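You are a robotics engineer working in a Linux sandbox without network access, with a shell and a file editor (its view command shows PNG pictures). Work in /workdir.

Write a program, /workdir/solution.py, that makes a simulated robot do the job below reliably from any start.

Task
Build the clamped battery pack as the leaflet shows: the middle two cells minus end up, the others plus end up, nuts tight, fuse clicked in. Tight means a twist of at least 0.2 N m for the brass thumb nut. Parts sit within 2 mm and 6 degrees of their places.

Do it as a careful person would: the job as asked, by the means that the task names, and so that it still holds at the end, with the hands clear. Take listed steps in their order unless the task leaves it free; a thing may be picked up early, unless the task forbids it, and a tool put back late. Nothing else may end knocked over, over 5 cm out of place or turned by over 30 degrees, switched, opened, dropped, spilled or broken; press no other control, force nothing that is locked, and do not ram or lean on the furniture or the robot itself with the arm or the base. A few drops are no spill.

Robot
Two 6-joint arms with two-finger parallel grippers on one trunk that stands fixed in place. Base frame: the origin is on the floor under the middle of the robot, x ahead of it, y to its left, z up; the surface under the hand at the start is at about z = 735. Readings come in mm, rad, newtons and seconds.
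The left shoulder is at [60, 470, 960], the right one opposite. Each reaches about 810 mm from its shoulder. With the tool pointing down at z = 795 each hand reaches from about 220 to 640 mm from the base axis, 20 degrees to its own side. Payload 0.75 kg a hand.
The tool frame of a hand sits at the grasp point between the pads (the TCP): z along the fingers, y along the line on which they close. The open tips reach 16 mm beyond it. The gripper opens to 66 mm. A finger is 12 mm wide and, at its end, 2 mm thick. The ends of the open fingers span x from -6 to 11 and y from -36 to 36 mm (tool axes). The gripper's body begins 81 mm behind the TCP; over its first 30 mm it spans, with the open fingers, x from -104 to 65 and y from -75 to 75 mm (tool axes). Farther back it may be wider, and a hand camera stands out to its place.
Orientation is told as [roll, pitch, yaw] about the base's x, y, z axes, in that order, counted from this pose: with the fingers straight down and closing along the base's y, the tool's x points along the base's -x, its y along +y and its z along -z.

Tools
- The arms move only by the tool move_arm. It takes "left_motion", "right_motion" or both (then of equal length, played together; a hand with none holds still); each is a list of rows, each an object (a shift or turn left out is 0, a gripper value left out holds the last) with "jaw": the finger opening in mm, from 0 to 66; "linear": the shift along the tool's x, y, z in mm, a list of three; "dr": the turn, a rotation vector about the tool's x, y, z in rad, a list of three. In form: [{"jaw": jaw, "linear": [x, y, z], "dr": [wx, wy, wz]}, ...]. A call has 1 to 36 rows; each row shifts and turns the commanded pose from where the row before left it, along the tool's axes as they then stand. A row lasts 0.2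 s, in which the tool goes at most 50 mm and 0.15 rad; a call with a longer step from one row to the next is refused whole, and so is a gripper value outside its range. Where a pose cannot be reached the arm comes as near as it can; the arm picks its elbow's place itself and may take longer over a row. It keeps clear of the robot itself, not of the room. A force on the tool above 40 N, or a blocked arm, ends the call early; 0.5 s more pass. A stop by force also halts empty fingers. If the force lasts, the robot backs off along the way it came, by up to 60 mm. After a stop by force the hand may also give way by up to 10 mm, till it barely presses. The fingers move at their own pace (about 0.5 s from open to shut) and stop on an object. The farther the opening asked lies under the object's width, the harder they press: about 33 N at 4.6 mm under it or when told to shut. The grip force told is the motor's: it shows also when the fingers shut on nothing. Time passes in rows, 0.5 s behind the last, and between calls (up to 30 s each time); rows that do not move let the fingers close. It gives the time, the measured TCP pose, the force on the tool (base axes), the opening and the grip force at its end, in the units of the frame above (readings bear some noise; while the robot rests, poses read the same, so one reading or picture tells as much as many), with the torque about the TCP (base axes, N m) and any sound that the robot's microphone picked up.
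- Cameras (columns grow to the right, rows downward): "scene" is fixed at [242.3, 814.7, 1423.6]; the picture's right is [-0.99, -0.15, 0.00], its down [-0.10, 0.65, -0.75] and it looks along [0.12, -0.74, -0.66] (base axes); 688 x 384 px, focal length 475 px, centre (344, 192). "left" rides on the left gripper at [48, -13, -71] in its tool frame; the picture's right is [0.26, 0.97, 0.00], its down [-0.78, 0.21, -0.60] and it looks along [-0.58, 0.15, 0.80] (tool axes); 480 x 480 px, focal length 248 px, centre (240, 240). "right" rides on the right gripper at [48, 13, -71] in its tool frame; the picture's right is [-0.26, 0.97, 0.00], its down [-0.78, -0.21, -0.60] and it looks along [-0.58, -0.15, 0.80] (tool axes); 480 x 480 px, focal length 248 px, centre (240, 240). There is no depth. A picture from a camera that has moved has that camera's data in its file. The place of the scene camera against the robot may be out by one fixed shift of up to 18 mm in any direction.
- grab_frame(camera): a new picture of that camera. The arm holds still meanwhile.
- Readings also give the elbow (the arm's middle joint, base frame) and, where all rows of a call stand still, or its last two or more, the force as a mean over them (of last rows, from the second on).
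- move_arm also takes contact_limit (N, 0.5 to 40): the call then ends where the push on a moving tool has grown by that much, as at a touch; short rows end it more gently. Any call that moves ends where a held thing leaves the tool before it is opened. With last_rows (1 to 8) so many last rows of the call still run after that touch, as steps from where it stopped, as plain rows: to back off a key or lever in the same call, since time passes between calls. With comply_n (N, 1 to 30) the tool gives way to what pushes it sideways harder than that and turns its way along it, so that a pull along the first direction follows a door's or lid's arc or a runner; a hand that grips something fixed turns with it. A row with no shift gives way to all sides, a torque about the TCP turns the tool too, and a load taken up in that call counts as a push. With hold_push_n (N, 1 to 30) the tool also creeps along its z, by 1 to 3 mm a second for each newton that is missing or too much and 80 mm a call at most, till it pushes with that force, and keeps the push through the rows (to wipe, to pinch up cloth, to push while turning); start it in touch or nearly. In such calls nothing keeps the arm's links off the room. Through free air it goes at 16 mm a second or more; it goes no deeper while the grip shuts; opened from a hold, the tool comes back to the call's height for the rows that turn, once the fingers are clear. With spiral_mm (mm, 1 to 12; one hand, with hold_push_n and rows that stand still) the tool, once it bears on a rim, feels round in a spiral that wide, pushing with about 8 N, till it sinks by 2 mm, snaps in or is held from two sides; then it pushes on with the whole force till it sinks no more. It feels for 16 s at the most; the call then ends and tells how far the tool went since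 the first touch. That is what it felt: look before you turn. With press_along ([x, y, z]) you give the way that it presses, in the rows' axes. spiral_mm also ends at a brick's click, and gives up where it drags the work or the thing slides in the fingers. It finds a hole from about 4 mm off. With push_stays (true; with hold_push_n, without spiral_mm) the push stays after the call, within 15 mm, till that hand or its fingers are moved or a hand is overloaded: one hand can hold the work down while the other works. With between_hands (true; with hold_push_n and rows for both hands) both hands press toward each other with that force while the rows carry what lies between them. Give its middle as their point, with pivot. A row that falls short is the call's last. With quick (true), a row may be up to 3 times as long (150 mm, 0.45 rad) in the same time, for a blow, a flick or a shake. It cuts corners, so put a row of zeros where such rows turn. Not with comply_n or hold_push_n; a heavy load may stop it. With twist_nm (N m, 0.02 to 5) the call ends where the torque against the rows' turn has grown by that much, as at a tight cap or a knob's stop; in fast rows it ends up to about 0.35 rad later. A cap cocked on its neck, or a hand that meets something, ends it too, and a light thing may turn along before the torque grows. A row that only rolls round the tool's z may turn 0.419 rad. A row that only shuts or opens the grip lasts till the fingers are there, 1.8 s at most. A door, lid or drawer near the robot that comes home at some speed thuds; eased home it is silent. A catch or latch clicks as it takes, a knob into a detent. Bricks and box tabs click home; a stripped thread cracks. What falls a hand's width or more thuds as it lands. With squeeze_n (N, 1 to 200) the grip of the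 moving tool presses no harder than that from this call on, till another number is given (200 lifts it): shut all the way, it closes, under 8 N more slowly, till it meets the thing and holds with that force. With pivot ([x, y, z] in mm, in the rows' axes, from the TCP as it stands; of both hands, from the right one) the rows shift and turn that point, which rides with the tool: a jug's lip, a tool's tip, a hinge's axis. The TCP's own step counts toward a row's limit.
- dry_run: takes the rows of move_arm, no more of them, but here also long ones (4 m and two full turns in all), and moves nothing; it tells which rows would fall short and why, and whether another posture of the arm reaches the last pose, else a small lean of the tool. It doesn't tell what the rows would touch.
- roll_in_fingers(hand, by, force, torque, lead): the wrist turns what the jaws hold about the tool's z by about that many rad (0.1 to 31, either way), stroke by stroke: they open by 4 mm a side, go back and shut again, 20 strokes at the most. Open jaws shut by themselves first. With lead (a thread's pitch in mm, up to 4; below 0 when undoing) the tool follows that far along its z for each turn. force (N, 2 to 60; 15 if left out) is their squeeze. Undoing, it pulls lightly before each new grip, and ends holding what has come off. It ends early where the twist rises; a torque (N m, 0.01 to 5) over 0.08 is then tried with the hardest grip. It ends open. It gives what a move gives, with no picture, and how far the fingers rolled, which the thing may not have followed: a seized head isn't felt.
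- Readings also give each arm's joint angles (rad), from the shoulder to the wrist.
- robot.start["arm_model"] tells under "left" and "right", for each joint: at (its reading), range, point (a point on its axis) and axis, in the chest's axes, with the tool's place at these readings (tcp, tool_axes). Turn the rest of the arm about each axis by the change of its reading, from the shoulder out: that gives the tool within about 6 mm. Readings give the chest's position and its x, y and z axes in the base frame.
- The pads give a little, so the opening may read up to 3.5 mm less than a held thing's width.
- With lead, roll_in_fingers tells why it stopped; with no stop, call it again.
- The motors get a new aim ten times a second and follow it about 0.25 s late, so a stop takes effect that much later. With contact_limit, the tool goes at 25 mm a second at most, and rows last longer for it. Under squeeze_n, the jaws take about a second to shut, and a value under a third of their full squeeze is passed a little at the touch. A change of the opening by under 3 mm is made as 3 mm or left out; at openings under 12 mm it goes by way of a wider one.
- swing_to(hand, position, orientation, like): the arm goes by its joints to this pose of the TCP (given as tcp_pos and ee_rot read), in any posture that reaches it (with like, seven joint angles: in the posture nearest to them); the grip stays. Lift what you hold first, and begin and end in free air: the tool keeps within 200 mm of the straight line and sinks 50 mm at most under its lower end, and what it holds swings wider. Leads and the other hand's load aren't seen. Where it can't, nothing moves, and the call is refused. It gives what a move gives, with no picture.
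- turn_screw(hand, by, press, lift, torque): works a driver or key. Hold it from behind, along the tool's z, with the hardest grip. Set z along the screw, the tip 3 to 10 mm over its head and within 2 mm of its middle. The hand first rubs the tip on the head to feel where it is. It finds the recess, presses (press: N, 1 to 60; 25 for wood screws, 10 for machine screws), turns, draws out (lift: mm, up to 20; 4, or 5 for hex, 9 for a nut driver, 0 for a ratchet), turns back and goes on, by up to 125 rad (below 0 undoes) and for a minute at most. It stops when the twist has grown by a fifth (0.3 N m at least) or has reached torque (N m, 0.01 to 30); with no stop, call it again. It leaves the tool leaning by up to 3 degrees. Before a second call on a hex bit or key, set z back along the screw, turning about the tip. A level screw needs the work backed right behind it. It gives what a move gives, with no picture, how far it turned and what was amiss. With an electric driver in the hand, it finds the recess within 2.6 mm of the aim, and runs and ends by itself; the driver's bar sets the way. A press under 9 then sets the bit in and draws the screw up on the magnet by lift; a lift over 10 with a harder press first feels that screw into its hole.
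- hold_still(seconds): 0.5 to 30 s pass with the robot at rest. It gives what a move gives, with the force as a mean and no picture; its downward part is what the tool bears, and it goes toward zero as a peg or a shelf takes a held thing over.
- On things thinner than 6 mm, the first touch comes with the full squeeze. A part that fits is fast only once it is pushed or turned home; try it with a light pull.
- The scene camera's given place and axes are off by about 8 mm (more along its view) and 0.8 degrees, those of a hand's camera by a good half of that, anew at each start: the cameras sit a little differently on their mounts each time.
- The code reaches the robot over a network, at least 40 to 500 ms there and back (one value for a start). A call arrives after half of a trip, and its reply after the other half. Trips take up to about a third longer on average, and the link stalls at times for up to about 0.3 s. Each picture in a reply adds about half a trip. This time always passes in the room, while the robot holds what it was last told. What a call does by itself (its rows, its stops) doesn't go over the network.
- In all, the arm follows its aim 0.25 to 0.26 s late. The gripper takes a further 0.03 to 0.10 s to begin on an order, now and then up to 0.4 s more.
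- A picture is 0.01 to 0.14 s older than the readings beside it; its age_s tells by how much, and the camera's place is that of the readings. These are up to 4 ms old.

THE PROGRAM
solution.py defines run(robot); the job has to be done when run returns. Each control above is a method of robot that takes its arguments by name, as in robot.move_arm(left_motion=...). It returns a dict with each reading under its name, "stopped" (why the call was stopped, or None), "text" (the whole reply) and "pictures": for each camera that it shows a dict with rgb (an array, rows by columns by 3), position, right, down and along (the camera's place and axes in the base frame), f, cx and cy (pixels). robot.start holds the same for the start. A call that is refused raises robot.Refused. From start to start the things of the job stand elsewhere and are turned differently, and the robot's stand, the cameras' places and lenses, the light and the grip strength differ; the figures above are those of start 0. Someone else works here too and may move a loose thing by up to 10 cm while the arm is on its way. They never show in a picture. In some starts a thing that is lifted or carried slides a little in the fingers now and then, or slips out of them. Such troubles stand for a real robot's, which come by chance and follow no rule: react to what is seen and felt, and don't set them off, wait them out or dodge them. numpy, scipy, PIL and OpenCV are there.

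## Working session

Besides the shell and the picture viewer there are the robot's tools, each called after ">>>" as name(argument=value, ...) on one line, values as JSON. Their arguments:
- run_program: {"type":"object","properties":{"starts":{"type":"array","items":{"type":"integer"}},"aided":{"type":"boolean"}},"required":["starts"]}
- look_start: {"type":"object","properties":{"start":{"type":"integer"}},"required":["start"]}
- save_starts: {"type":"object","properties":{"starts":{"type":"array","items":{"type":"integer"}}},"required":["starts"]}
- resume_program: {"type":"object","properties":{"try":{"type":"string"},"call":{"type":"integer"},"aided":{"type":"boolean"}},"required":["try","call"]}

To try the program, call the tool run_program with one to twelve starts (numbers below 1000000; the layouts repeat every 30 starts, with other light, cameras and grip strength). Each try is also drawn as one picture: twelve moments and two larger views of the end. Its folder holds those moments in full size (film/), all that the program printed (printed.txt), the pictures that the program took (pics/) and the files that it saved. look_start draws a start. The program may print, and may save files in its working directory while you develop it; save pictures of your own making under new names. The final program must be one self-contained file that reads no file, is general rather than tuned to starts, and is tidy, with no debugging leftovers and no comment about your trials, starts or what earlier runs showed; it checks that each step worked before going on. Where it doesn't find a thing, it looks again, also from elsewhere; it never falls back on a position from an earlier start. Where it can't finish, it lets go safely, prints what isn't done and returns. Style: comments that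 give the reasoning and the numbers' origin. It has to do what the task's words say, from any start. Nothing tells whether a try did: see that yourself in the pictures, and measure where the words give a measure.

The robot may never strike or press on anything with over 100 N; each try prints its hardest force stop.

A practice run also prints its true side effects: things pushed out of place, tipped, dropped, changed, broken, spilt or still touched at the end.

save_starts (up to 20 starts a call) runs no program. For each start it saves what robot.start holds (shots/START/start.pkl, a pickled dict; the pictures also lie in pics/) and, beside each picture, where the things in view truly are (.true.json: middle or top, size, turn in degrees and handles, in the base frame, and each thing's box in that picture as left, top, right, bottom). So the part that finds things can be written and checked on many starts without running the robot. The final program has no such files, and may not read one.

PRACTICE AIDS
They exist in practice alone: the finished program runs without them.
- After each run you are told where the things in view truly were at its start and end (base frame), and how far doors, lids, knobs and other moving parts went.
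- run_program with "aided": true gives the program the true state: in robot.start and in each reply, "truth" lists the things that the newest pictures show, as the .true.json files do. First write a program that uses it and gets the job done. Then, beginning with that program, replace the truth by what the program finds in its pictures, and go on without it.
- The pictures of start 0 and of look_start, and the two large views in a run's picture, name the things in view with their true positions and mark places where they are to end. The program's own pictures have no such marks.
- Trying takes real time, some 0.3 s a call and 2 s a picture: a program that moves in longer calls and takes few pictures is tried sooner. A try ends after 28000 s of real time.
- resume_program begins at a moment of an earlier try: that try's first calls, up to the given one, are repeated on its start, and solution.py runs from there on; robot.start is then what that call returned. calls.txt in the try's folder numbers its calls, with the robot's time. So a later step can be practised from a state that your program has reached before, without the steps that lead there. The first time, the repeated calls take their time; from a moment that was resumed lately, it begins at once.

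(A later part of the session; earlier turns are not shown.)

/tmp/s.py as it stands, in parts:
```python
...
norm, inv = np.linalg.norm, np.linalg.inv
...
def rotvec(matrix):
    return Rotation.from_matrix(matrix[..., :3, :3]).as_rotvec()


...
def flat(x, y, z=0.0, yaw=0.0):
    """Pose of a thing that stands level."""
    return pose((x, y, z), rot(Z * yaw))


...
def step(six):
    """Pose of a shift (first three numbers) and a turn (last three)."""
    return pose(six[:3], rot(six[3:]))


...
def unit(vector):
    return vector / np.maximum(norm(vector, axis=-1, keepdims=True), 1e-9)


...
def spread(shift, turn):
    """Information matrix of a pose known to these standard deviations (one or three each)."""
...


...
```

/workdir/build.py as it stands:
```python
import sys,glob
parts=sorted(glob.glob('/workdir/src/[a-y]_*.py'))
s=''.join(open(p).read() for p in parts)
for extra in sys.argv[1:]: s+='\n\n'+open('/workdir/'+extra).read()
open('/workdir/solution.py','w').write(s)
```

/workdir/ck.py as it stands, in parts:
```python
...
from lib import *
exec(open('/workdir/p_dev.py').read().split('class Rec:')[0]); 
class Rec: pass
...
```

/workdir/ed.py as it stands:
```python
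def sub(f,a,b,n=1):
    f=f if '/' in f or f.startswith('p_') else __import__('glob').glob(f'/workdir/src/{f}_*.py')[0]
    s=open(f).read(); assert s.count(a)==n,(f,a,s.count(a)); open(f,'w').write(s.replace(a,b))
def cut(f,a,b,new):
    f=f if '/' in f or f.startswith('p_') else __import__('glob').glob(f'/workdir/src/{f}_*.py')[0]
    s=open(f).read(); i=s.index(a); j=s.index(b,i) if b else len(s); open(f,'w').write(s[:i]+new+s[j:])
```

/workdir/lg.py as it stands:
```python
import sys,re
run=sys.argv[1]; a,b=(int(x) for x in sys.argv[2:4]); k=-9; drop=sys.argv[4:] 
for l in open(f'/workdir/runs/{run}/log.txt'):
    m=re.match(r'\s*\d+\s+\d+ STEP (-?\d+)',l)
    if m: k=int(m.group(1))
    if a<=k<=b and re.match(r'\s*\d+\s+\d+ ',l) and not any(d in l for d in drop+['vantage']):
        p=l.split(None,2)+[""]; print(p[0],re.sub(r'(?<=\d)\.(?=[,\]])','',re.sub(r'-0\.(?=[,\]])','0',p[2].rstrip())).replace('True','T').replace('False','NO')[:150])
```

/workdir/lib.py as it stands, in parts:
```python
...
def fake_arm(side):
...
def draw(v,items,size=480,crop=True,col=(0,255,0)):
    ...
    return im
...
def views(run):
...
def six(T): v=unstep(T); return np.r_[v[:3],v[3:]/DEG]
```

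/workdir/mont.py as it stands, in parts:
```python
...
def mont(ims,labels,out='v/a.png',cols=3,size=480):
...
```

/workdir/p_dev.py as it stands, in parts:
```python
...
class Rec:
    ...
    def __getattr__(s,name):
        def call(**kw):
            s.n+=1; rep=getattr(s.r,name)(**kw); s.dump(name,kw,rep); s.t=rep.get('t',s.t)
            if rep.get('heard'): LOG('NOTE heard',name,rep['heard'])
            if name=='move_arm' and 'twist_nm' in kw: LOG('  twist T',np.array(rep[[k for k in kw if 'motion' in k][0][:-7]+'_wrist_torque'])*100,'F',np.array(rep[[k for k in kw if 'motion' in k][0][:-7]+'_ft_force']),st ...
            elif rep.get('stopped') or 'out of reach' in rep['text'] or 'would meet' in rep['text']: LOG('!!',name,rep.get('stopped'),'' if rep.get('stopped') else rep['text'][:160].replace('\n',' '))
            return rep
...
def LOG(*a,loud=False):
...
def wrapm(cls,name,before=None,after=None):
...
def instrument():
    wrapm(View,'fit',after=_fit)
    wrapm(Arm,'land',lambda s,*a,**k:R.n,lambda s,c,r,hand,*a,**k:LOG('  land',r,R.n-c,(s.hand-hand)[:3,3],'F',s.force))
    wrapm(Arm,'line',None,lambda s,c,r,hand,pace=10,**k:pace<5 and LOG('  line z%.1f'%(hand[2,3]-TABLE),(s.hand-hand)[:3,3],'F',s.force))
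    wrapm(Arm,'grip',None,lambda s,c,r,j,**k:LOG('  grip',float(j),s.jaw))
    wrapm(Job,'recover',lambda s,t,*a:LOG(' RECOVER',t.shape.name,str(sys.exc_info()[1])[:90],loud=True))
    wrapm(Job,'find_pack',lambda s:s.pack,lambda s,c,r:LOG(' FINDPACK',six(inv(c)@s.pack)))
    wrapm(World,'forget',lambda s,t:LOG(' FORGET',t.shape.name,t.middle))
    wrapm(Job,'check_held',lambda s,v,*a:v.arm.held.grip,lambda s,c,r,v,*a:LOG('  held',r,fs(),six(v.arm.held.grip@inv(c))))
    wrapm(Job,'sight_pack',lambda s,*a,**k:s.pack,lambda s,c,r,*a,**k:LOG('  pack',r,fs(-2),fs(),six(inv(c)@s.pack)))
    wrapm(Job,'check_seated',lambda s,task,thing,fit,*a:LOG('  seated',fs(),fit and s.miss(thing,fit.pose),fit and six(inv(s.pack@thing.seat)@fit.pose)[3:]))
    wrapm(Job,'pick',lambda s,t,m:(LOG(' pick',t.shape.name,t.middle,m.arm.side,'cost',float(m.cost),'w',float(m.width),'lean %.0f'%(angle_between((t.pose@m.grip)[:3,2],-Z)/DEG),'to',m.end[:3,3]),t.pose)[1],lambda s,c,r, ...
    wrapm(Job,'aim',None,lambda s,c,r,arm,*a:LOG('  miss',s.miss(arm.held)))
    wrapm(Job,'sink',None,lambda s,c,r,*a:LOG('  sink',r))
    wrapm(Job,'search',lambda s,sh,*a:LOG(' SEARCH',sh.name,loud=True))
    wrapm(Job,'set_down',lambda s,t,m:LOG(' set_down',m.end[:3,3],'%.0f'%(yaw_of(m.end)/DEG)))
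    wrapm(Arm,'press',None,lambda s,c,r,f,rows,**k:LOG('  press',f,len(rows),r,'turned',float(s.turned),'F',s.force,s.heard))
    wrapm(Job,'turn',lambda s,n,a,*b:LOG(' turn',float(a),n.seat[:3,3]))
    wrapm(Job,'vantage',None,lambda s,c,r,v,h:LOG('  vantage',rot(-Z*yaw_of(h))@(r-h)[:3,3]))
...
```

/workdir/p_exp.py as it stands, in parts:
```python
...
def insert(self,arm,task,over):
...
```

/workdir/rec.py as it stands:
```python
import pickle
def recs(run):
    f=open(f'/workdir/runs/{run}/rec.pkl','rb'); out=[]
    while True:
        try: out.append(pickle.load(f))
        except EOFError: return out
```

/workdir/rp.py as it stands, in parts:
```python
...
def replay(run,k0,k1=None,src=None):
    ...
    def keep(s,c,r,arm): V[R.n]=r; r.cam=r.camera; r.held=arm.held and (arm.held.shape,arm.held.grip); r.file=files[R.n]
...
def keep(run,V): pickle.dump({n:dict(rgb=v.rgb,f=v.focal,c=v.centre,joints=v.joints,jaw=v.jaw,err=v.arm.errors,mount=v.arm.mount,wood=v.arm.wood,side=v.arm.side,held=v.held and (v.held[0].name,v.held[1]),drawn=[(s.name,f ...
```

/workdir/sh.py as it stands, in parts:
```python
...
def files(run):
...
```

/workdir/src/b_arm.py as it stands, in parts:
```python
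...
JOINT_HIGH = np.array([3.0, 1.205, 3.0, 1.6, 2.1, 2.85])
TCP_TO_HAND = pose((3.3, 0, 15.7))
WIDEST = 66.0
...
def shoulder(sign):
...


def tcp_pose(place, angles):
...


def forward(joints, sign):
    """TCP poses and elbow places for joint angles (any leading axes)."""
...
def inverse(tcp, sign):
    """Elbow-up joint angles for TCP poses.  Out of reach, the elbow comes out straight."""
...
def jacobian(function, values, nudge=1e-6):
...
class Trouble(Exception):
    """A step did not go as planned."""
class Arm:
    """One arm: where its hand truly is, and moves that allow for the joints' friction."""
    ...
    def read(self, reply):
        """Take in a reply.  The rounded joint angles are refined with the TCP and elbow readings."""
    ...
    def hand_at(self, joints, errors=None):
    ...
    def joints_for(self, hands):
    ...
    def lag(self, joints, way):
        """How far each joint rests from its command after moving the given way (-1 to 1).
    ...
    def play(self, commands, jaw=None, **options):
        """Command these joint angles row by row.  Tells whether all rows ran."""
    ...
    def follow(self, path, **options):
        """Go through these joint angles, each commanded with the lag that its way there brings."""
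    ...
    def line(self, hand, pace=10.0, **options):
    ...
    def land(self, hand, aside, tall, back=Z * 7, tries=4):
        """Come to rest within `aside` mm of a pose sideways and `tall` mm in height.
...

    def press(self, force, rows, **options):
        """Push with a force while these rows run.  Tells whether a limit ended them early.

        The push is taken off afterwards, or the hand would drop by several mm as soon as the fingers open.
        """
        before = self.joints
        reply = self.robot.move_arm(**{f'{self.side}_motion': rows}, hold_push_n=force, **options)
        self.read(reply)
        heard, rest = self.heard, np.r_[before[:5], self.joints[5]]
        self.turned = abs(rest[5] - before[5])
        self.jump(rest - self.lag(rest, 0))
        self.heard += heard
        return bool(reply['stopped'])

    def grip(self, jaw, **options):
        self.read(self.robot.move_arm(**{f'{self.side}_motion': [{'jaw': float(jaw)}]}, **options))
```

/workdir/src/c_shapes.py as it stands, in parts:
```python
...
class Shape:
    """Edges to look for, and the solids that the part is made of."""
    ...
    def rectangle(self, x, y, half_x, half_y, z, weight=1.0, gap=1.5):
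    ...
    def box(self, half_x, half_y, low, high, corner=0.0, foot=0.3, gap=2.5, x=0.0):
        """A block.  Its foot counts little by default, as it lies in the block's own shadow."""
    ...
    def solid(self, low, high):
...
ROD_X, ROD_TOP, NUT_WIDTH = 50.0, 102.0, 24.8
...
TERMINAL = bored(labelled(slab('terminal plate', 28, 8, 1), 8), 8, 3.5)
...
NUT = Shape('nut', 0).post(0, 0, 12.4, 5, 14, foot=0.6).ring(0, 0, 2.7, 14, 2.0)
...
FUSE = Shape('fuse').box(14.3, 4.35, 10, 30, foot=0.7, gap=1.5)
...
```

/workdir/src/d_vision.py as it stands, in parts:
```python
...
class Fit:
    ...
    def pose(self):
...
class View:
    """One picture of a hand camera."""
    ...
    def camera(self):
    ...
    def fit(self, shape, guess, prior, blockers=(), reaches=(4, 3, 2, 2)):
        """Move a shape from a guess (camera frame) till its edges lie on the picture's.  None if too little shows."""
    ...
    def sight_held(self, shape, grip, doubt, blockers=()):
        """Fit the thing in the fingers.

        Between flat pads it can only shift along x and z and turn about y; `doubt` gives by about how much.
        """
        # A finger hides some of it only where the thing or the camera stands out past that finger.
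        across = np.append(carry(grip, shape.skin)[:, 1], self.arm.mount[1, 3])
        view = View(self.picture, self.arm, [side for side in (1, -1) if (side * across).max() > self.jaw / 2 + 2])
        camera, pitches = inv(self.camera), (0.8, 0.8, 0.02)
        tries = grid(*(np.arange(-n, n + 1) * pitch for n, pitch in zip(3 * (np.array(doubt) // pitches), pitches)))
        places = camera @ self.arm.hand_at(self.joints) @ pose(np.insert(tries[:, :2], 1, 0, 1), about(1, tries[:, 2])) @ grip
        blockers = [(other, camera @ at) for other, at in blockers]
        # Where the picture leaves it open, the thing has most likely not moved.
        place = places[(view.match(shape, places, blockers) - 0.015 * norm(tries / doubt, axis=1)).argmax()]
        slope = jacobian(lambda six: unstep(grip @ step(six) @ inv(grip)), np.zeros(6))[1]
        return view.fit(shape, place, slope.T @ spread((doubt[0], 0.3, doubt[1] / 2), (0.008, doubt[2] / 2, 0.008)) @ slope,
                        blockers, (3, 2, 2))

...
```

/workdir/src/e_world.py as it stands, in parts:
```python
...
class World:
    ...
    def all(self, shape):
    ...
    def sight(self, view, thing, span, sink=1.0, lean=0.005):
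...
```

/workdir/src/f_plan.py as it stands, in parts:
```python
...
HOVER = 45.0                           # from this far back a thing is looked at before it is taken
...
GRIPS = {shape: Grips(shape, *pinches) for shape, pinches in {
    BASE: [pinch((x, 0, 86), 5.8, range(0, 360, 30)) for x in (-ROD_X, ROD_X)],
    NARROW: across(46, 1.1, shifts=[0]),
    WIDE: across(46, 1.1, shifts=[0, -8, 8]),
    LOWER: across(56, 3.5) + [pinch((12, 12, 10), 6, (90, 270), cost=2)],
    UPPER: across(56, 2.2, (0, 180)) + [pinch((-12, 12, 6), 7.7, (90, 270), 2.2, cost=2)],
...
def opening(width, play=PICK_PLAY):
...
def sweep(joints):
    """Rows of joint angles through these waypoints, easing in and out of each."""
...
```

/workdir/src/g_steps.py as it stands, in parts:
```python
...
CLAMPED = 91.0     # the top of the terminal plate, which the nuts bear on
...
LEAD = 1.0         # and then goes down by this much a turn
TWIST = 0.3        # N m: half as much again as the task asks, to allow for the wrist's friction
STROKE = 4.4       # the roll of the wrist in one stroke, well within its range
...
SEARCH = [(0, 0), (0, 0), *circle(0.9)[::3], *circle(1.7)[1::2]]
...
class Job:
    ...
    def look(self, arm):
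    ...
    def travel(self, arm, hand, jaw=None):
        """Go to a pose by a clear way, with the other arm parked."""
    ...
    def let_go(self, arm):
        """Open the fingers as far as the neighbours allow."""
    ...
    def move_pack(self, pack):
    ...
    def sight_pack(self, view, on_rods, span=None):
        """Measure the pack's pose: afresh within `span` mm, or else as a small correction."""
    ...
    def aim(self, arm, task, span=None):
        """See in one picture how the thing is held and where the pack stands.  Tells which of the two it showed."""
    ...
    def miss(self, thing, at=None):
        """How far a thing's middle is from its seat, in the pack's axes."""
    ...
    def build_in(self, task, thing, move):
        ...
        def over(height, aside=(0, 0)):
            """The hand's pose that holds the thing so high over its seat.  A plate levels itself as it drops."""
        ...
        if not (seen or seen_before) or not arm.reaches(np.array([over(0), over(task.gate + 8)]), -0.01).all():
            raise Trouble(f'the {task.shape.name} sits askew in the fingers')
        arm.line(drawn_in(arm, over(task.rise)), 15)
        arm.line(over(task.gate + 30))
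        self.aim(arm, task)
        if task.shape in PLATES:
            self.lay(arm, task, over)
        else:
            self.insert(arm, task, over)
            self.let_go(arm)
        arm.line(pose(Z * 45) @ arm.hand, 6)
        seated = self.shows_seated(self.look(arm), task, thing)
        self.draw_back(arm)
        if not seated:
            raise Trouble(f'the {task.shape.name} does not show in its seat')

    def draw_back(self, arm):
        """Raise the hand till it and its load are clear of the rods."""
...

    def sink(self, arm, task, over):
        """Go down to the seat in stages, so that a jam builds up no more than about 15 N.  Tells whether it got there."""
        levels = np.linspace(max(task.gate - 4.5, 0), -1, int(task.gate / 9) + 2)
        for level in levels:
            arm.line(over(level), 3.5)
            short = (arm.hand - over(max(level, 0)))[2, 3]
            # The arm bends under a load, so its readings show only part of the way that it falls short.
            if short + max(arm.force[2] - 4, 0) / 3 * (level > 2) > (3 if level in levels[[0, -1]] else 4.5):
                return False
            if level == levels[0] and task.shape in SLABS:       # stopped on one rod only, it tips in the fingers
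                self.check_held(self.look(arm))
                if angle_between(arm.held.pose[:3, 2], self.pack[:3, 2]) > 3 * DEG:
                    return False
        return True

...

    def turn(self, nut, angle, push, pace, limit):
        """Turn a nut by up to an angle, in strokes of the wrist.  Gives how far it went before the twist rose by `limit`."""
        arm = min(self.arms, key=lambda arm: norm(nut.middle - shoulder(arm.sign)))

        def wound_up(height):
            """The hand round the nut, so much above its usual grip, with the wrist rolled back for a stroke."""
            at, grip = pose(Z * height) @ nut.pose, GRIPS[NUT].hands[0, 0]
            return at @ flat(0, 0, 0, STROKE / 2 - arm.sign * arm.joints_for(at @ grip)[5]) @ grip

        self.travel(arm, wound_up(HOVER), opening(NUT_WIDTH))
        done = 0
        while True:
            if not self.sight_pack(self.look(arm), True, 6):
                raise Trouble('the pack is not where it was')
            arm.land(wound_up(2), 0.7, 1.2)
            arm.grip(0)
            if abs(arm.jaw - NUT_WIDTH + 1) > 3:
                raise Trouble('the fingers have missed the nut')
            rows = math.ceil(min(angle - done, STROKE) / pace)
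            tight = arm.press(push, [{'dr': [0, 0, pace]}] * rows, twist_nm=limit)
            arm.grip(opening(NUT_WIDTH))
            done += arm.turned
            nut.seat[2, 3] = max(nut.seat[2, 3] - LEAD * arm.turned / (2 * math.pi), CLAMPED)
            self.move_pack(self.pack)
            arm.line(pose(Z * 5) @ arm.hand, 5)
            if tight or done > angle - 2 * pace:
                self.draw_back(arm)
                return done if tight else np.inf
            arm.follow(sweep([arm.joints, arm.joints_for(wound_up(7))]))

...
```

```bash
cd /workdir && python3 lg.py 027_start6 18 18 fuse\ - | head -30 | cut -c1-130; python3 sh.py 027_start6 901,903,915,918,921,925 100 140 300 3
```

```text
881 STEP 18
881 pick fuse [628.5,-80.7,756] right cost 8.13 w 28.60 lean 41 to [342.8,124.5,826.5]
886 land T 1 [0,-0.3,-0.3] F [-13.1,-12.8,3]
887 grip 0.00 28.60
888 held NO fuse:0.52/0.80 [0,0,0,0,0,0]
889 picked T fuse:0.52/0.80 [-0.8,0,0.5]
890 held T fuse:0.73/0.81 [-0.1,-0.1,0.2,-0.1,1.2,0.5]
893 held T fuse:0.73/0.78 [0,0,-0.2,0.1,-3.4,0.5]
893 pack T fuse:0.73/0.78 term:0.96/0.73 [0.9,3.5,0,0,0,-1.9]
893 miss [0.4,-4.6,44.3]
896 held T fuse:0.76/0.78 [0,0,0.4,0.1,0.6,0.5]
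896 pack NO fuse:0.76/0.78 term:0.24/0.72 [0,0,0,0,0,0]
896 miss [0.7,0.6,39.5]
900 land T 4 [0.3,0.4,-1.8] F [-2.2,-4.4,1]
901 held T fuse:0.78/0.78 [0,0,-0.1,0,-0.1,0.5]
901 pack T fuse:0.78/0.78 term:0.91/0.76 [-0.1,0.1,1,0,0,0]
901 miss [0.3,0.3,10.1]
902 line z119.2 [-0.2,0.7,0.6] F [4.7,8.5,3.1]
902 fuse 8 [-0.2  0.7  8.6] F [4.7,8.5,3.1] T [-26,11,1] jaw 28.60
904 line z116.2 [-0.2,1.1,3.6] F [-4,-7.4,9]
904 fuse 5 [-0.2  1.2  8.6] F [-4,-7.4,9] T [4,-2,4] jaw 28.60
906 line z113.2 [-0.1,1.6,6.6] F [-2.7,-5.5,7.5]
906 fuse 2 [-0.1  1.6  8.6] F [-2.7,-5.5,7.5] T [11,0,4] jaw 28.60
908 line z110.2 [0.8,2.5,9.9] F [0.1,1.1,9.6]
910 line z107.2 [0.9,3.8,13] F [-3.4,-7.5,12.2]
912 line z104.2 [0.9,3.2,15.5] F [0.7,2.3,13.1]
914 line z101.2 [1.2,4.1,18.7] F [-3.7,-6.1,14.1]
916 line z98.2 [1.9,5.1,21.9] F [-8.1,-12.2,14]
918 line z111.2 [0.7,2.8,8] F [-6.1,-10.9,5.8]
919 held T fuse:0.80/0.67 [0.1,0,-0.5,0.2,1.1,0.1]
```

View /workdir/v/a.png

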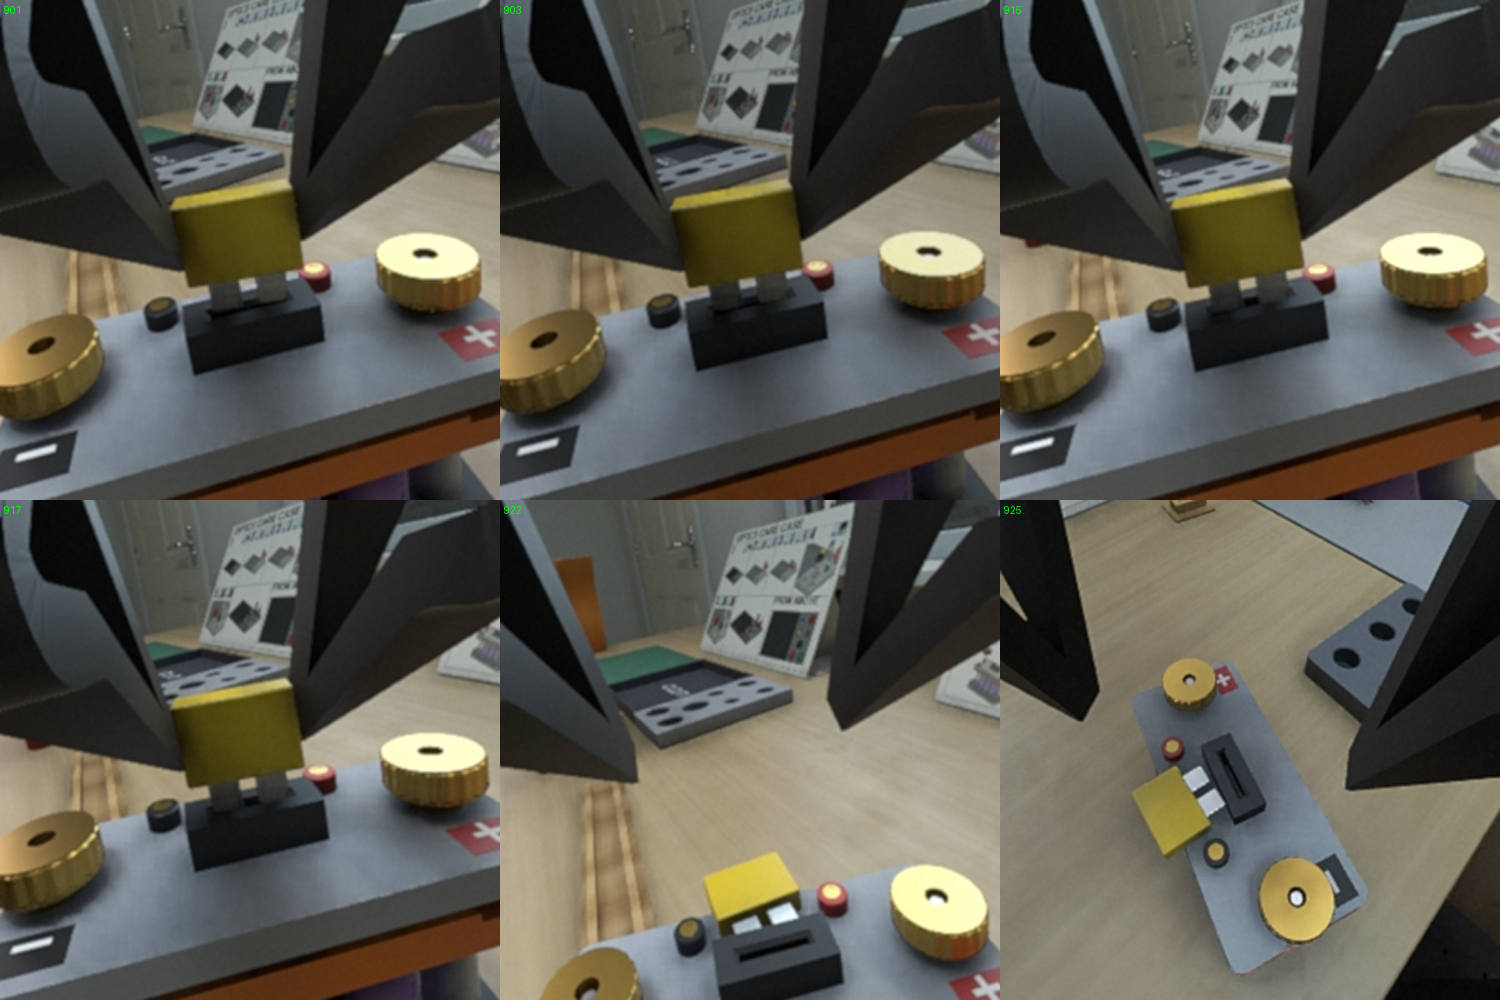

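```bash
cd /workdir && export OMP_NUM_THREADS=1 OPENBLAS_NUM_THREADS=1 && cat > m33.py <<'E'
from lib import *
from rec import recs
D=[];W=[]
for run in ['018_start1','018_start3','027_start6']:
    cmd={'left':None,'right':None}; A={s:fake_arm(s) for s in cmd}
    for n,name,kw,rep in recs(run):
        if name=='swing_to': cmd[kw['hand']]=tcp_pose(kw['position'],kw['orientation'])
        if name=='move_arm':
            s='left' if 'left_motion' in kw else 'right'
            if rep['stopped'] or 'hold_push_n' in kw or 'out of reach' in rep['text']: cmd[s]=None
            if cmd[s] is None: continue
            for r in kw[s+'_motion']: cmd[s]=cmd[s]@step(np.r_[r.get('linear',[0,0,0]),r.get('dr',[0,0,0])])
            a=A[s]; a.read(rep); qc=inverse(cmd[s],a.sign); T=forward(a.joints,a.sign)[0]
            J=jacobian(lambda q:np.r_[(forward(q,a.sign)[0]-T)[:3,3]/1000,rotvec(forward(q,a.sign)[0]@inv(T))],a.joints)[1]
            D.append(np.r_[a.joints-qc,J.T@np.r_[a.force,a.torque],a.joints,a.lag(a.joints,0),run=='027_start6' and n>900 and n<918,n])
D=np.array(D); print(len(D))
for j in range(6):
    e=D[:,j]-D[:,18+j]; k=np.polyfit(e,D[:,6+j],1); print(j,k.round(2),'res %.2f'%np.std(D[:,6+j]-np.polyval(k,e)),'sd %.2f'%D[:,6+j].std())
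for d in D[D[:,24]>0]: print(int(d[25]),((d[:6]-d[18:24])*1000).round(),d[6:12].round(2))
E
python3 m33.py; python3 - <<'E'
from rp import *
G,job,V=replay('027_start6',18); keep('027_start6',V); print(list(V)[:20])
E
```

```text
940
0 [40.38  0.01] res 0.30 sd 0.30
1 [73.37  0.19] res 1.56 sd 2.00
2 [112.84   0.11] res 1.61 sd 1.88
3 [2.05 0.01] res 0.12 sd 0.12
4 [-25.01   0.04] res 1.05 sd 1.06
5 [1.33 0.  ] res 0.03 sd 0.03
902 fuse 8 [-0.2  0.7  8.6] F [4.7,8.5,3.1] T [-26.,11.,1.] jaw 28.60 
904 fuse 5 [-0.2  1.2  8.6] F [-4.,-7.4,9.] T [4.,-2.,4.] jaw 28.60 
906 fuse 2 [-0.1  1.6  8.6] F [-2.7,-5.5,7.5] T [11.,0.,4.] jaw 28.60 
908 fuse -1 [0.8 2.5 8.9] F [0.1,1.1,9.6] T [-27.,18.,12.] jaw 28.60 
910 fuse -4 [0.8 3.8 9. ] F [-3.4,-7.5,12.2] T [19.,4.,1.] jaw 28.60 
912 fuse -7 [0.8 3.2 8.5] F [0.7,2.3,13.1] T [-24.,21.,12.] jaw 28.50 
914 fuse -10 [1.1 4.1 8.7] F [-3.7,-6.1,14.1] T [-22.,19.,13.] jaw 28.50 
916 fuse -13 [1.7 5.  8.9] F [-8.1,-12.2,14.] T [22.,2.,3.] jaw 28.50 
Trouble: the fuse does not show in its seat.
922  RECOVER fuse the fuse does not show in its seat
934  SEARCH fuse
ended Trouble('a fuse is nowhere to be seen')
[885, 888, 890, 893, 896, 901, 903, 905, 907, 909, 911, 913, 915, 917, 919, 922, 925, 927, 929, 931]
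```

```bash
cd /workdir && export OMP_NUM_THREADS=1 OPENBLAS_NUM_THREADS=1 && cat > m34.py <<'E'
from lib import *
V=views('027_start6')
def make(d):
    s=Shape('fuse').box(d['hx'],d['hy'],d['lo'],d['hi'],foot=.7,gap=1.)
    for x in(d['bx'],-d['bx']): s.box(d['bw'],.5,0,d['lo'],foot=1,gap=1.,x=x)
    return s
d=dict(hx=14.3,hy=4.35,lo=10,hi=30,bx=6,bw=4.1); ims=[]
items=[]
for n in (885,888,890,893,896):
    v=V[n]; f=[p for s,p,b in v.old if s is FUSE][-1]
    if n>885: v.covered[:]=0
    items.append([v,v.camera@f,[] if n>888 else [(Shape('s').solid((-25,-14,-6),(25,14,8)),v.camera@f)]])
    ims.append(draw(v,[(FUSE,f)],380))
mont(ims,range(5),'v/a.png',4,380)
E
python3 m34.py
```

```text
Traceback (most recent call last):
  File "/workdir/m34.py", line 10, in <module>
    v=V[n]; f=[p for s,p,b in v.old if s is FUSE][-1]
              ~~~~~~~~~~~~~~~~~~~~~~~~~~~~~~~~~~~^^^^
IndexError: list index out of range
```

View /workdir/v/a.png

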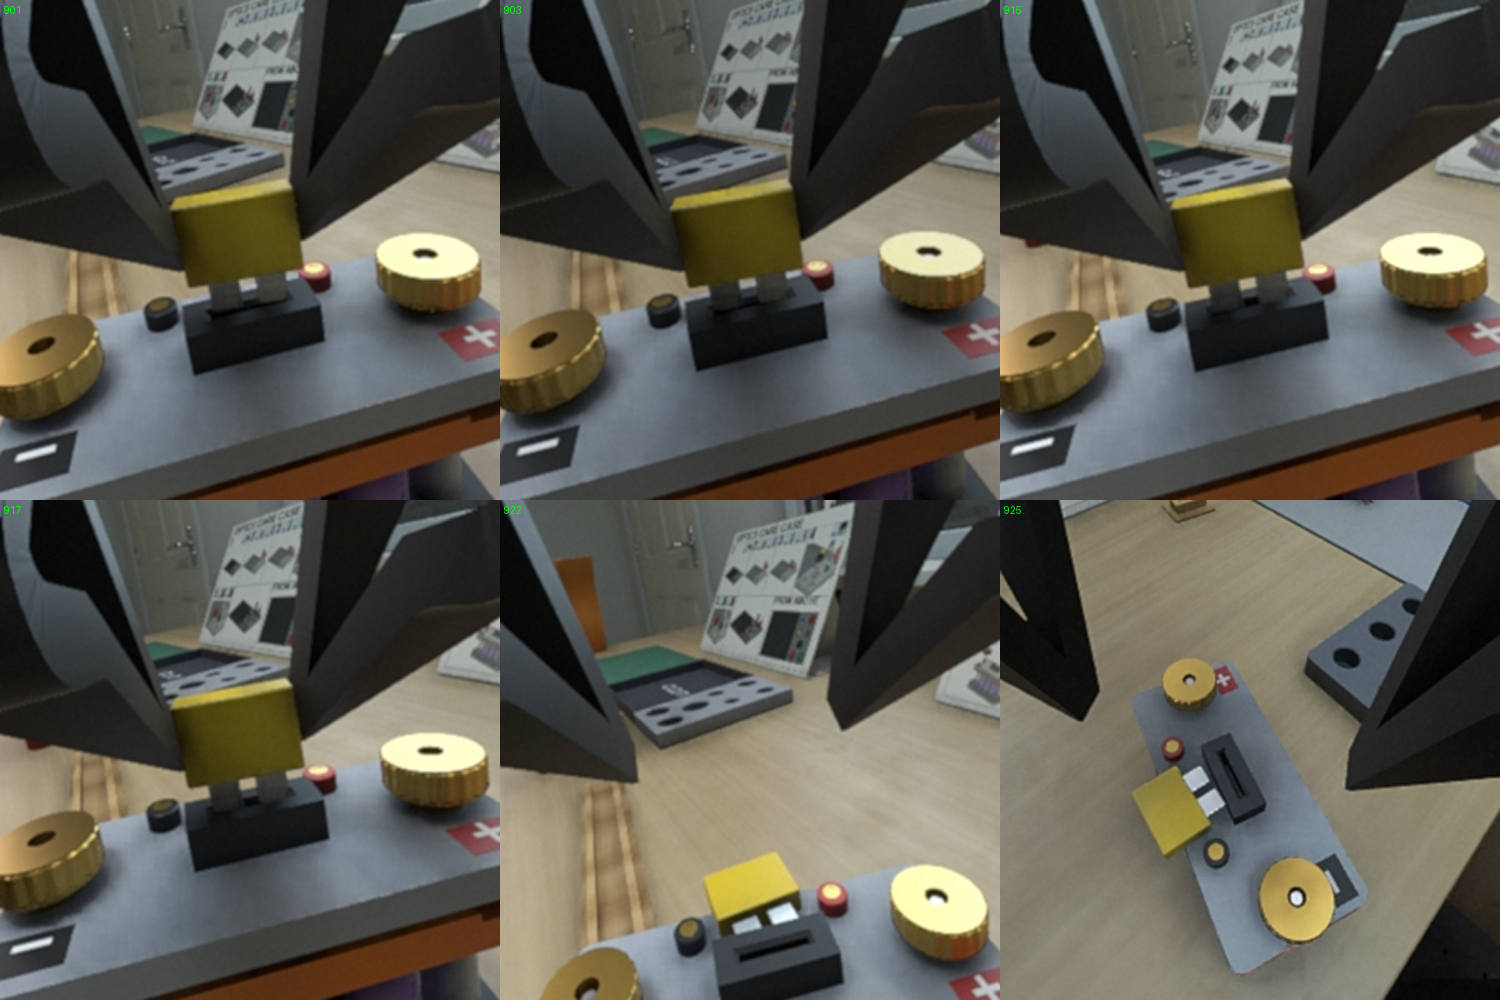

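```bash
cd /workdir && export OMP_NUM_THREADS=1 OPENBLAS_NUM_THREADS=1 && cat > m34.py <<'E'
from lib import *
V=views('027_start6')
def make(d):
    s=Shape('fuse').box(d['hx'],d['hy'],d['lo'],d['hi'],foot=.7,gap=1.)
    for x in(d['bx'],-d['bx']): s.box(d['bw'],.5,0,d['lo'],foot=1,gap=1.,x=x)
    return s
ims=[]
v=V[885]; f=[p for s,p,b in v.old if s is FUSE][-1]; ims.append(draw(v,[(FUSE,f)],480))
v=V[901]; g=v.held[1]; f=v.sight_held(FUSE,g,(1.7,3.3,.09)); print(f.share); v.covered[:]=0; ims.append(draw(v,[(FUSE,f.place)],480))
T=[p for s,p,b in v.old if s is TERMINAL][-1]; H=Shape('h').box(17,7,8,19,foot=1,gap=1.5).rectangle(0,0,11.2,2,19,.5); ims.append(draw(v,[(H,T)],480))
mont(ims,range(5),'v/a.png',3,480)
E
rm v/a.png; python3 m34.py
```

```text
0.7890735957356567
```

View /workdir/v/a.png

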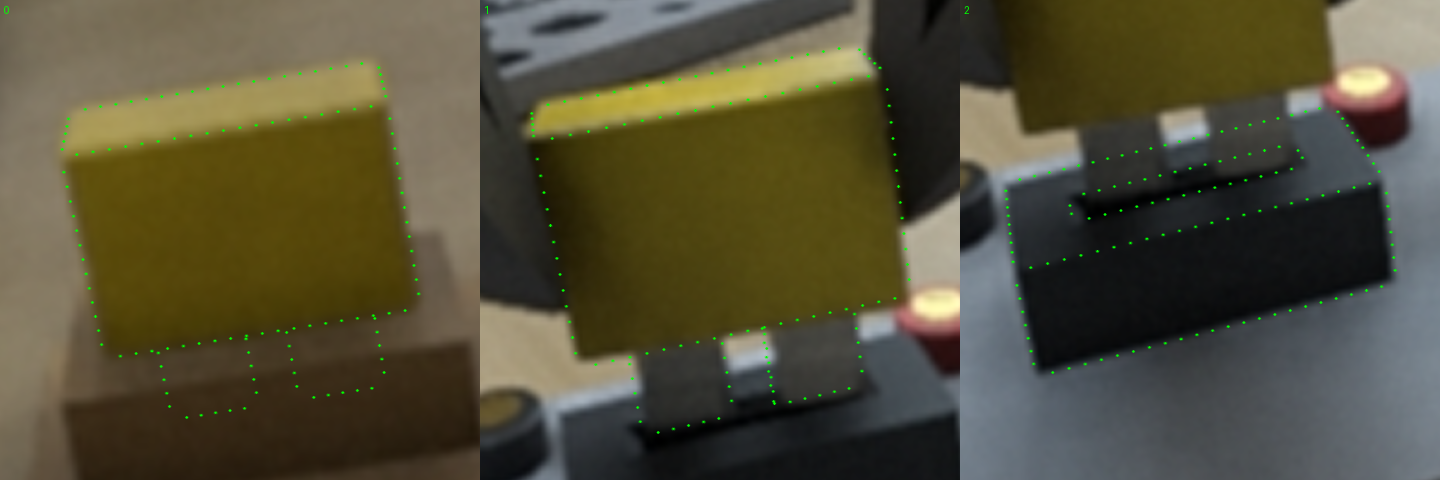

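```bash
cd /workdir && rm v/a.png; python3 - <<'E'
import cv2,numpy as np
from sh import files
from mont import mont
F=files('025_start6'); G=files('027_start6'); ims=[]
for f,(x,y,s) in ((F[750],(235,340,130)),(G[925],(200,265,80)),(G[903],(190,285,90)),(G[915],(190,285,90))):
    im=cv2.imread(f)[::-1,::-1,::-1][y:y+s,x:x+s].astype('f4'); im=(255*(im/255)**.5).astype('u1'); ims.append(cv2.resize(im,(380,380),interpolation=cv2.INTER_CUBIC))
mont(ims,range(4),'v/a.png',4,380)
E
```

```text
(no output)
```

View /workdir/v/a.png

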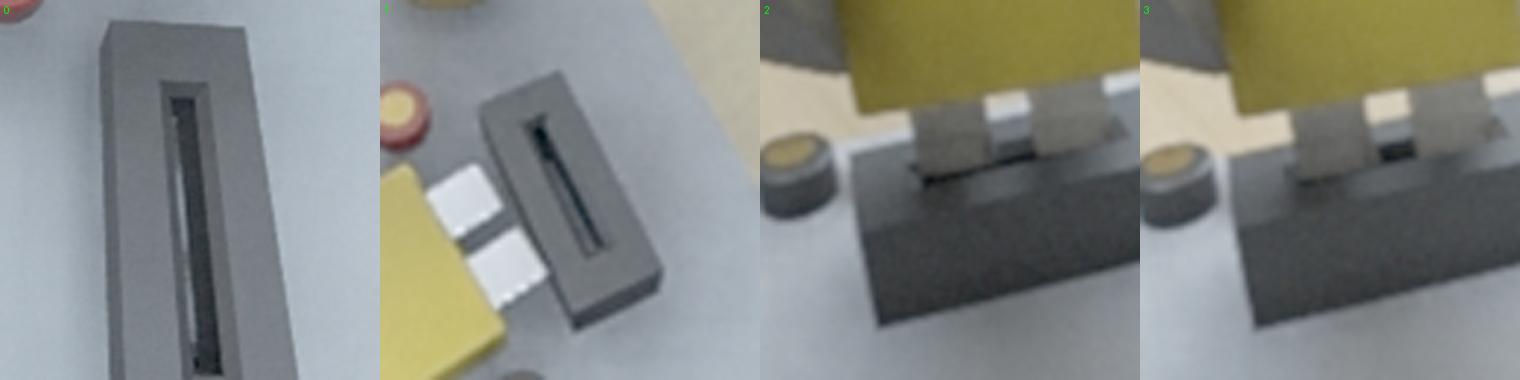

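```bash
cd /workdir && export OMP_NUM_THREADS=1 OPENBLAS_NUM_THREADS=1 && cat > m34.py <<'E'
from lib import *
V=views('027_start6')
for n in (888,890,893,896,901,903,905,915):
    v=V[n]; g=v.held[1]; h=v.arm.hand_at(v.joints); w=View(v.picture,v.arm,[]); 
    f=w.fit(FUSE,inv(v.camera)@h@g,spread(2,.1),reaches=(3,2,2,2))
    T=[p for s,p,b in v.old if s is TERMINAL]
    if n>=896: T=v.sight(TERMINAL,v.camera@[p for s,p,b in V[901].old if s is TERMINAL][-1] if n!=896 else V[901].camera@[p for s,p,b in V[901].old if s is TERMINAL][-1],5,3,.03,[(FUSE,f.pose)])
    print(n,'%.2f'%f.share,six(inv(h)@f.pose@inv(g)).round(1),np.sqrt(np.diag(inv(f.root.T@f.root))).round(2)[:3],(T.share.round(2),six(inv(T.pose)@f.pose).round(1)) if n>=896 else '')
E
python3 m34.py
```

```text
888 0.67 [-0.   0.1  0.   2.9  0.3  5.1] [0.43 0.61 0.2 ] 
890 0.88 [-0.4 -0.3  0.5  6.1  0.4  6.9] [0.13 0.38 0.16] 
893 0.96 [ 0.3  0.  -0.4  6.1 -3.3  6.3] [0.14 0.33 0.18] 
896 0.98 [ 0.2 -0.   0.   5.8  0.2  5.7] [0.14 0.32 0.17] (np.float64(0.86), array([  0.7,  -1. ,  45.7,  -1.4,   0.6, 172.1]))
901 0.96 [ 0.4  0.2 -0.7  5.8 -0.4  5.4] [0.16 0.34 0.19] (np.float64(0.8), array([  0.5,  -0.4,  19.4,  -1.6,  -0.1, 172.2]))
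903 0.92 [ 0.2  0.1 -0.5  5.1 -0.5  4.5] [0.17 0.36 0.19] (np.float64(0.79), array([ -0.4,   0.1,  18.4,  -1.5,  -1.2, 173.2]))
905 0.89 [ 0.2  0.1 -0.4  4.7 -0.5  4.3] [0.17 0.34 0.18] (np.float64(0.81), array([ -0.4,   0.1,  18.3,  -1.4,  -1.5, 173.7]))
915 0.94 [ 0.2 -0.  -0.5  4.7  1.4  3.5] [0.15 0.35 0.15] (np.float64(0.79), array([ -0. ,   0.3,  17.9,  -2.1,  -3.7, 174.3]))
```

```bash
cd /workdir && export OMP_NUM_THREADS=1 OPENBLAS_NUM_THREADS=1
python3 - <<'E'
from ed import *
cut('b','    def press(self','    def grip(self','''    def push(self, rest, force):
        """Change over to pushing with a force (base axes), where the hand is held up at the joint angles `rest`.

        A command straight ahead would bend the soft arm and drag the work sideways, so each joint is given its own torque.
        """
        give = force @ jacobian(lambda joints: self.hand_at(joints)[:3, 3], rest)[1] / 1000 / STIFFNESS
        command = rest + give - self.lag(rest, np.tanh(give / 0.005))
        self.play(np.linspace(rest if self.command is None else inverse(self.command, self.sign), command, 7)[1:])
        return command

    def twist(self, force, angle, limit):
        """Push, and roll the wrist clockwise by an angle, or till the twist reaches a limit.  Gives both as they ended."""
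        rest, roll = self.joints, np.eye(6)[5] * -self.sign
        command = self.push(rest, force)
        # The twist is read at rest after each half radian; over that, it grows by 0.15 N m at most.
        for piece in np.array_split(np.linspace(0, angle, math.ceil(angle / 0.08) + 1)[1:], math.ceil(angle / 0.5)):
            self.play(command + np.r_[piece, piece[-1], piece[-1]][:, None] * roll)
            felt = abs(self.torque[2])
            if felt > limit:
                break
        turned = (self.joints - rest) @ roll
        self.push(rest + turned * roll, np.zeros(3))       # else the hand would drop as the fingers open
        return turned, felt

''')
sub('b','TCP_TO_HAND = pose(','STIFFNESS = np.array([43, 265, 227, 10.4, 37, 10.4])           # N m for each rad that a joint trails its command\nTCP_TO_HAND = pose(')
sub('d','''        return view.fit(shape, place, slope.T @ spread((doubt[0], 0.3, doubt[1] / 2), (0.008, doubt[2] / 2, 0.008)) @ slope,
                        blockers, (3, 2, 2))''','''        skew = 0.06 if shape is FUSE else 0.008       # the fuse's ends are too narrow for the pads to square it
        return view.fit(shape, place, slope.T @ spread((doubt[0], 0.3, doubt[1] / 2), (skew, doubt[2] / 2, skew)) @ slope,
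                        blockers, (3, 2, 2))''')
cut('g','    def turn(self, nut',None,'''    def turn(self, nut, angle, limit):
        """Turn a nut in strokes of the wrist, by an angle or till the twist reaches a limit.  Gives both as they ended."""
        arm = min(self.arms, key=lambda arm: norm(nut.middle - shoulder(arm.sign)))

        def wound_up(height):
            """The hand round the nut, so much above its usual grip, with the wrist rolled back for a stroke."""
            at, grip = pose(Z * height) @ nut.pose, GRIPS[NUT].hands[0, 0]
            return at @ flat(0, 0, 0, STROKE / 2 - arm.sign * arm.joints_for(at @ grip)[5]) @ grip

        self.travel(arm, wound_up(HOVER), opening(NUT_WIDTH))
        done = 0
        while True:
            if not self.sight_pack(self.look(arm), False, 6):
                raise Trouble('the pack is not where it was')
            arm.land(wound_up(2), 0.7, 1.2)
            arm.grip(0)
            if abs(arm.jaw - NUT_WIDTH + 1) > 3:
                raise Trouble('the fingers have missed the nut')
            # Only its friction on the bench keeps the pack from turning along, so it is pressed down,
            # and a little toward its middle, which keeps it from rocking on its end.
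            force = 25 * (0.1 * unit((self.pack - nut.pose)[:3, 3] * (1, 1, 0)) - Z)
            turned, felt = arm.twist(force, min(angle - done, STROKE), limit)
            arm.grip(opening(NUT_WIDTH))
            done += turned
            nut.seat[2, 3] = max(nut.seat[2, 3] - LEAD * turned / (2 * math.pi), CLAMPED)
            self.move_pack(self.pack)
            arm.line(pose(Z * 5) @ arm.hand, 5)
            if felt > limit or done > angle - 0.3:
                self.draw_back(arm)
                return done, felt
            arm.follow(sweep([arm.joints, arm.joints_for(wound_up(7))]))

    def tighten(self):
        """Run both nuts nearly down, then tighten them by turns: one alone would tip the terminal plate."""
        nuts = [thing for thing in self.built if thing.shape is NUT]
        for nut in nuts:
            self.turn(nut, (nut.seat[2, 3] - CLAMPED - 0.2) / LEAD * 2 * math.pi, 0.3)
        for _ in range(7):
            if all([felt > TWIST and turned < 1.2 for turned, felt in [self.turn(nut, 2, TWIST) for nut in nuts]]):
                return
''')
sub('g',"TWIST = 0.3        # N m: half as much again as the task asks, to allow for the wrist's friction","TWIST = 0.45        # N m: half as much again as the task asks, to allow for the wrist's friction")
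sub('g','''        else:
            self.insert(arm, task, over)
            self.let_go(arm)
''','''        else:
            (self.plug if task.shape is FUSE else self.insert)(arm, task, over)
            self.let_go(arm)
''')
sub('g','''    def sink(self, arm, task, over):''','''    def plug(self, arm, task, over):
        """Set the fuse's blades into the slot and push, harder each time, till it clicks."""
        for aside in SEARCH:
            for _ in range(3):
                arm.land(over(task.gate + 3, aside), 0.5, 2, tries=6)
                self.aim(arm, task)
                if norm(self.miss(arm.held)[:2] - aside) < 0.6:
                    break
            arm.line(over(task.gate - 6, aside), 3)
            rest = arm.joints
            for force in (5, 10, 16, 22, 28):       # push fits take 24 N at most
                arm.push(rest, -Z * force)
                clicked = 'click' in arm.heard
                self.note(arm, force, over)
                if clicked:
                    break
            arm.push(arm.joints, np.zeros(3))
            if clicked:
                return
            arm.line(over(task.gate + 8), 6)
            self.aim(arm, task)
        raise Trouble('the fuse does not click in')

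    def sink(self, arm, task, over):''')
sub('p_dev.py',"    wrapm(Arm,'press',None,lambda s,c,r,f,rows,**k:LOG('  press',f,len(rows),r,'turned',float(s.turned),'F',s.force,s.heard))\n","""    wrapm(Arm,'twist',lambda s,*a:TQ.clear(),lambda s,c,r,*a:LOG('  twist %.2f'%r[0],' '.join('%d'%(100*t[0]) for t in TQ[:-1]),'F',TQ[-2][1]))
    wrapm(Arm,'play',None,lambda s,*a,**k:TQ.append((s.torque[2],s.force)))
    Job.note=lambda s,arm,f,over:LOG('  push',f,(arm.hand-over(0))[:3,3],'F',arm.force,arm.heard)
""")
sub('p_dev.py',"FITS=[]","FITS=[]; TQ=[]")
cut('p_dev.py',"            if name=='move_arm' and 'twist_nm'","rep.get('stopped') or 'out","            if ")
E
python3 build.py p_dev.py
```

```text
(no output)
```

>>> resume_program(try="018_start6", call=457)

```text
start 6: the program ran to its end; ended at 1449 s after 207 calls; force stops 0; side effects: none; picture: runs/028_start6/film.png
truly, at the start (base frame, mm): pack base middle [332.0, 85.0, 786.0], turned 20.0 degrees; narrow copper plate middle [336.0, 442.0, 749.0], turned -99.0 degrees; wide copper plate middle [329.0, 392.0, 749.0], turned -99.0 degrees; wide copper plate middle [318.0, 325.0, 749.0], turned -99.0 degrees; narrow copper plate middle [310.0, 272.0, 749.0], turned -99.0 degrees; lower cell frame middle [501.0, 167.0, 741.0], turned 90.0 degrees; pack cell middle [328.0, -15.0, 771.0], turned -95.0 degrees; pack cell middle [366.0, -61.0, 771.0], turned -95.0 degrees; pack cell middle [320.0, -99.0, 771.0], turned -95.0 degrees; pack cell middle [370.0, -19.0, 771.0], turned -95.0 degrees; pack cell middle [324.0, -57.0, 771.0], turned -95.0 degrees; pack cell middle [362.0, -103.0, 771.0], turned -95.0 degrees; spacer sleeve middle [450.0, 275.0, 758.0], turned 145.0 degrees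; spacer sleeve middle [619.0, 297.0, 758.0], turned -125.0 degrees; upper cell frame middle [419.0, 374.0, 740.0], turned -89.0 degrees; terminal plate middle [574.0, 195.0, 744.0], turned -91.0 degrees
truly, at the end (base frame, mm): pack base middle [305.0, 117.0, 786.0], turned 2.0 degrees; lower cell frame middle [305.0, 117.0, 755.0], turned -179.0 degrees; pack cell middle [281.0, 104.0, 781.0], turned -15.0 degrees; pack cell middle [329.0, 106.0, 781.0], turned -24.0 degrees; pack cell middle [305.0, 129.0, 781.0], turned -119.0 degrees; pack cell middle [305.0, 105.0, 781.0], turned -96.0 degrees; pack cell middle [281.0, 129.0, 781.0], turned 152.0 degrees; pack cell middle [329.0, 130.0, 781.0], turned -76.0 degrees; spacer sleeve middle [255.0, 116.0, 784.0], turned -21.0 degrees; spacer sleeve middle [355.0, 118.0, 784.0], turned -163.0 degrees; upper cell frame middle [305.0, 117.0, 811.0], turned 1.0 degrees; terminal plate middle [306.0, 117.0, 827.0], turned 2.0 degrees; brass thumb nut middle [355.0, 119.0, 837.0], turned -8.0 degrees; brass thumb nut middle [255.0, 116.0, 837.0], turned -115.0 degrees; yellow fuse middle [625.0, -83.0, 756.0], turned -105.0 degrees; cell block middle [345.0, -59.0, 746.0], turned -95.0 degrees
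truly, parts that move: blue shipping box inner wall turns from 90 (shut) to 0 (open) degrees: -0 at the start, -0 to -0 on the way, -0 at the end; blue shipping box wall top turns from 90 (shut) to 0 (open) degrees: -0 at the start, -0 to -0 on the way, -0 at the end; blue shipping box front wall turns from 90 (shut) to 0 (open) degrees: -0 at the start, -0 to -0 on the way, -0 at the end; blue shipping box left side turns from 90 (shut) to 0 (open) degrees: 0 at the start, 0 to 0 on the way, 0 at the end
664 FAIL 17 Trouble('the pack is not where it was')
calls 664 cpu 8 ['182272'] 4080364
```

```bash
cd /workdir && python3 lg.py 028_start6 17 18 land grip | cut -c1-110
```

```text
547 STEP 17
547 turn 36.44 [-50,0,97]
549 pack T nut:1.00/1.00 term:0.86/0.36 [0.4,-0.3,0.3,0,0,-0.2]
565 twist 4.39 1 8 11 0 2 10 6 9 14 13 F [-5.6,-9.2,19.3]
570 pack T term:0.86/0.36 term:0.74/0.30 [1.2,1.4,0.9,0.1,0,-3.9]
584 twist 4.40 -1 4 0 6 13 12 15 17 20 12 F [-5.5,-9.7,21.8]
589 pack T term:0.74/0.30 term:0.68/0.27 [0.4,4.8,-0.3,0,0,-3.9]
601 twist 2.45 8 8 8 12 28 44 F [-9.7,-6.3,22.7]
604 turn 36.44 [50,0,97]
606 pack T term:0.68/0.27 term:0.94/0.82 [-0.7,5.5,-0.7,0.1,0.1,-3.1]
622 twist 4.39 0 -1 6 2 -1 -2 3 2 5 14 F [12.1,-2.4,20.1]
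627 pack T term:0.94/0.82 term:0.95/0.69 [-0.2,3.2,-0.4,0,0,-1.1]
643 twist 4.37 -9 7 4 8 10 23 15 14 19 35 F [13.5,-5.9,25]
646 turn 2.00 [-50,0,95.2]
649 pack T term:0.95/0.69 term:0.96/0.50 [-1.2,4.1,0.8,0,-0.1,-0.6]
659 twist 1.98 -1 10 11 11 13 F [-5.4,-7.6,21.6]
662 turn 2.00 [50,0,95.6]
664 pack NO term:0.96/0.50 term:0.21/0.88 [0,0,0,0,0,0]
664 FAIL 17 Trouble('the pack is not where it was')
```

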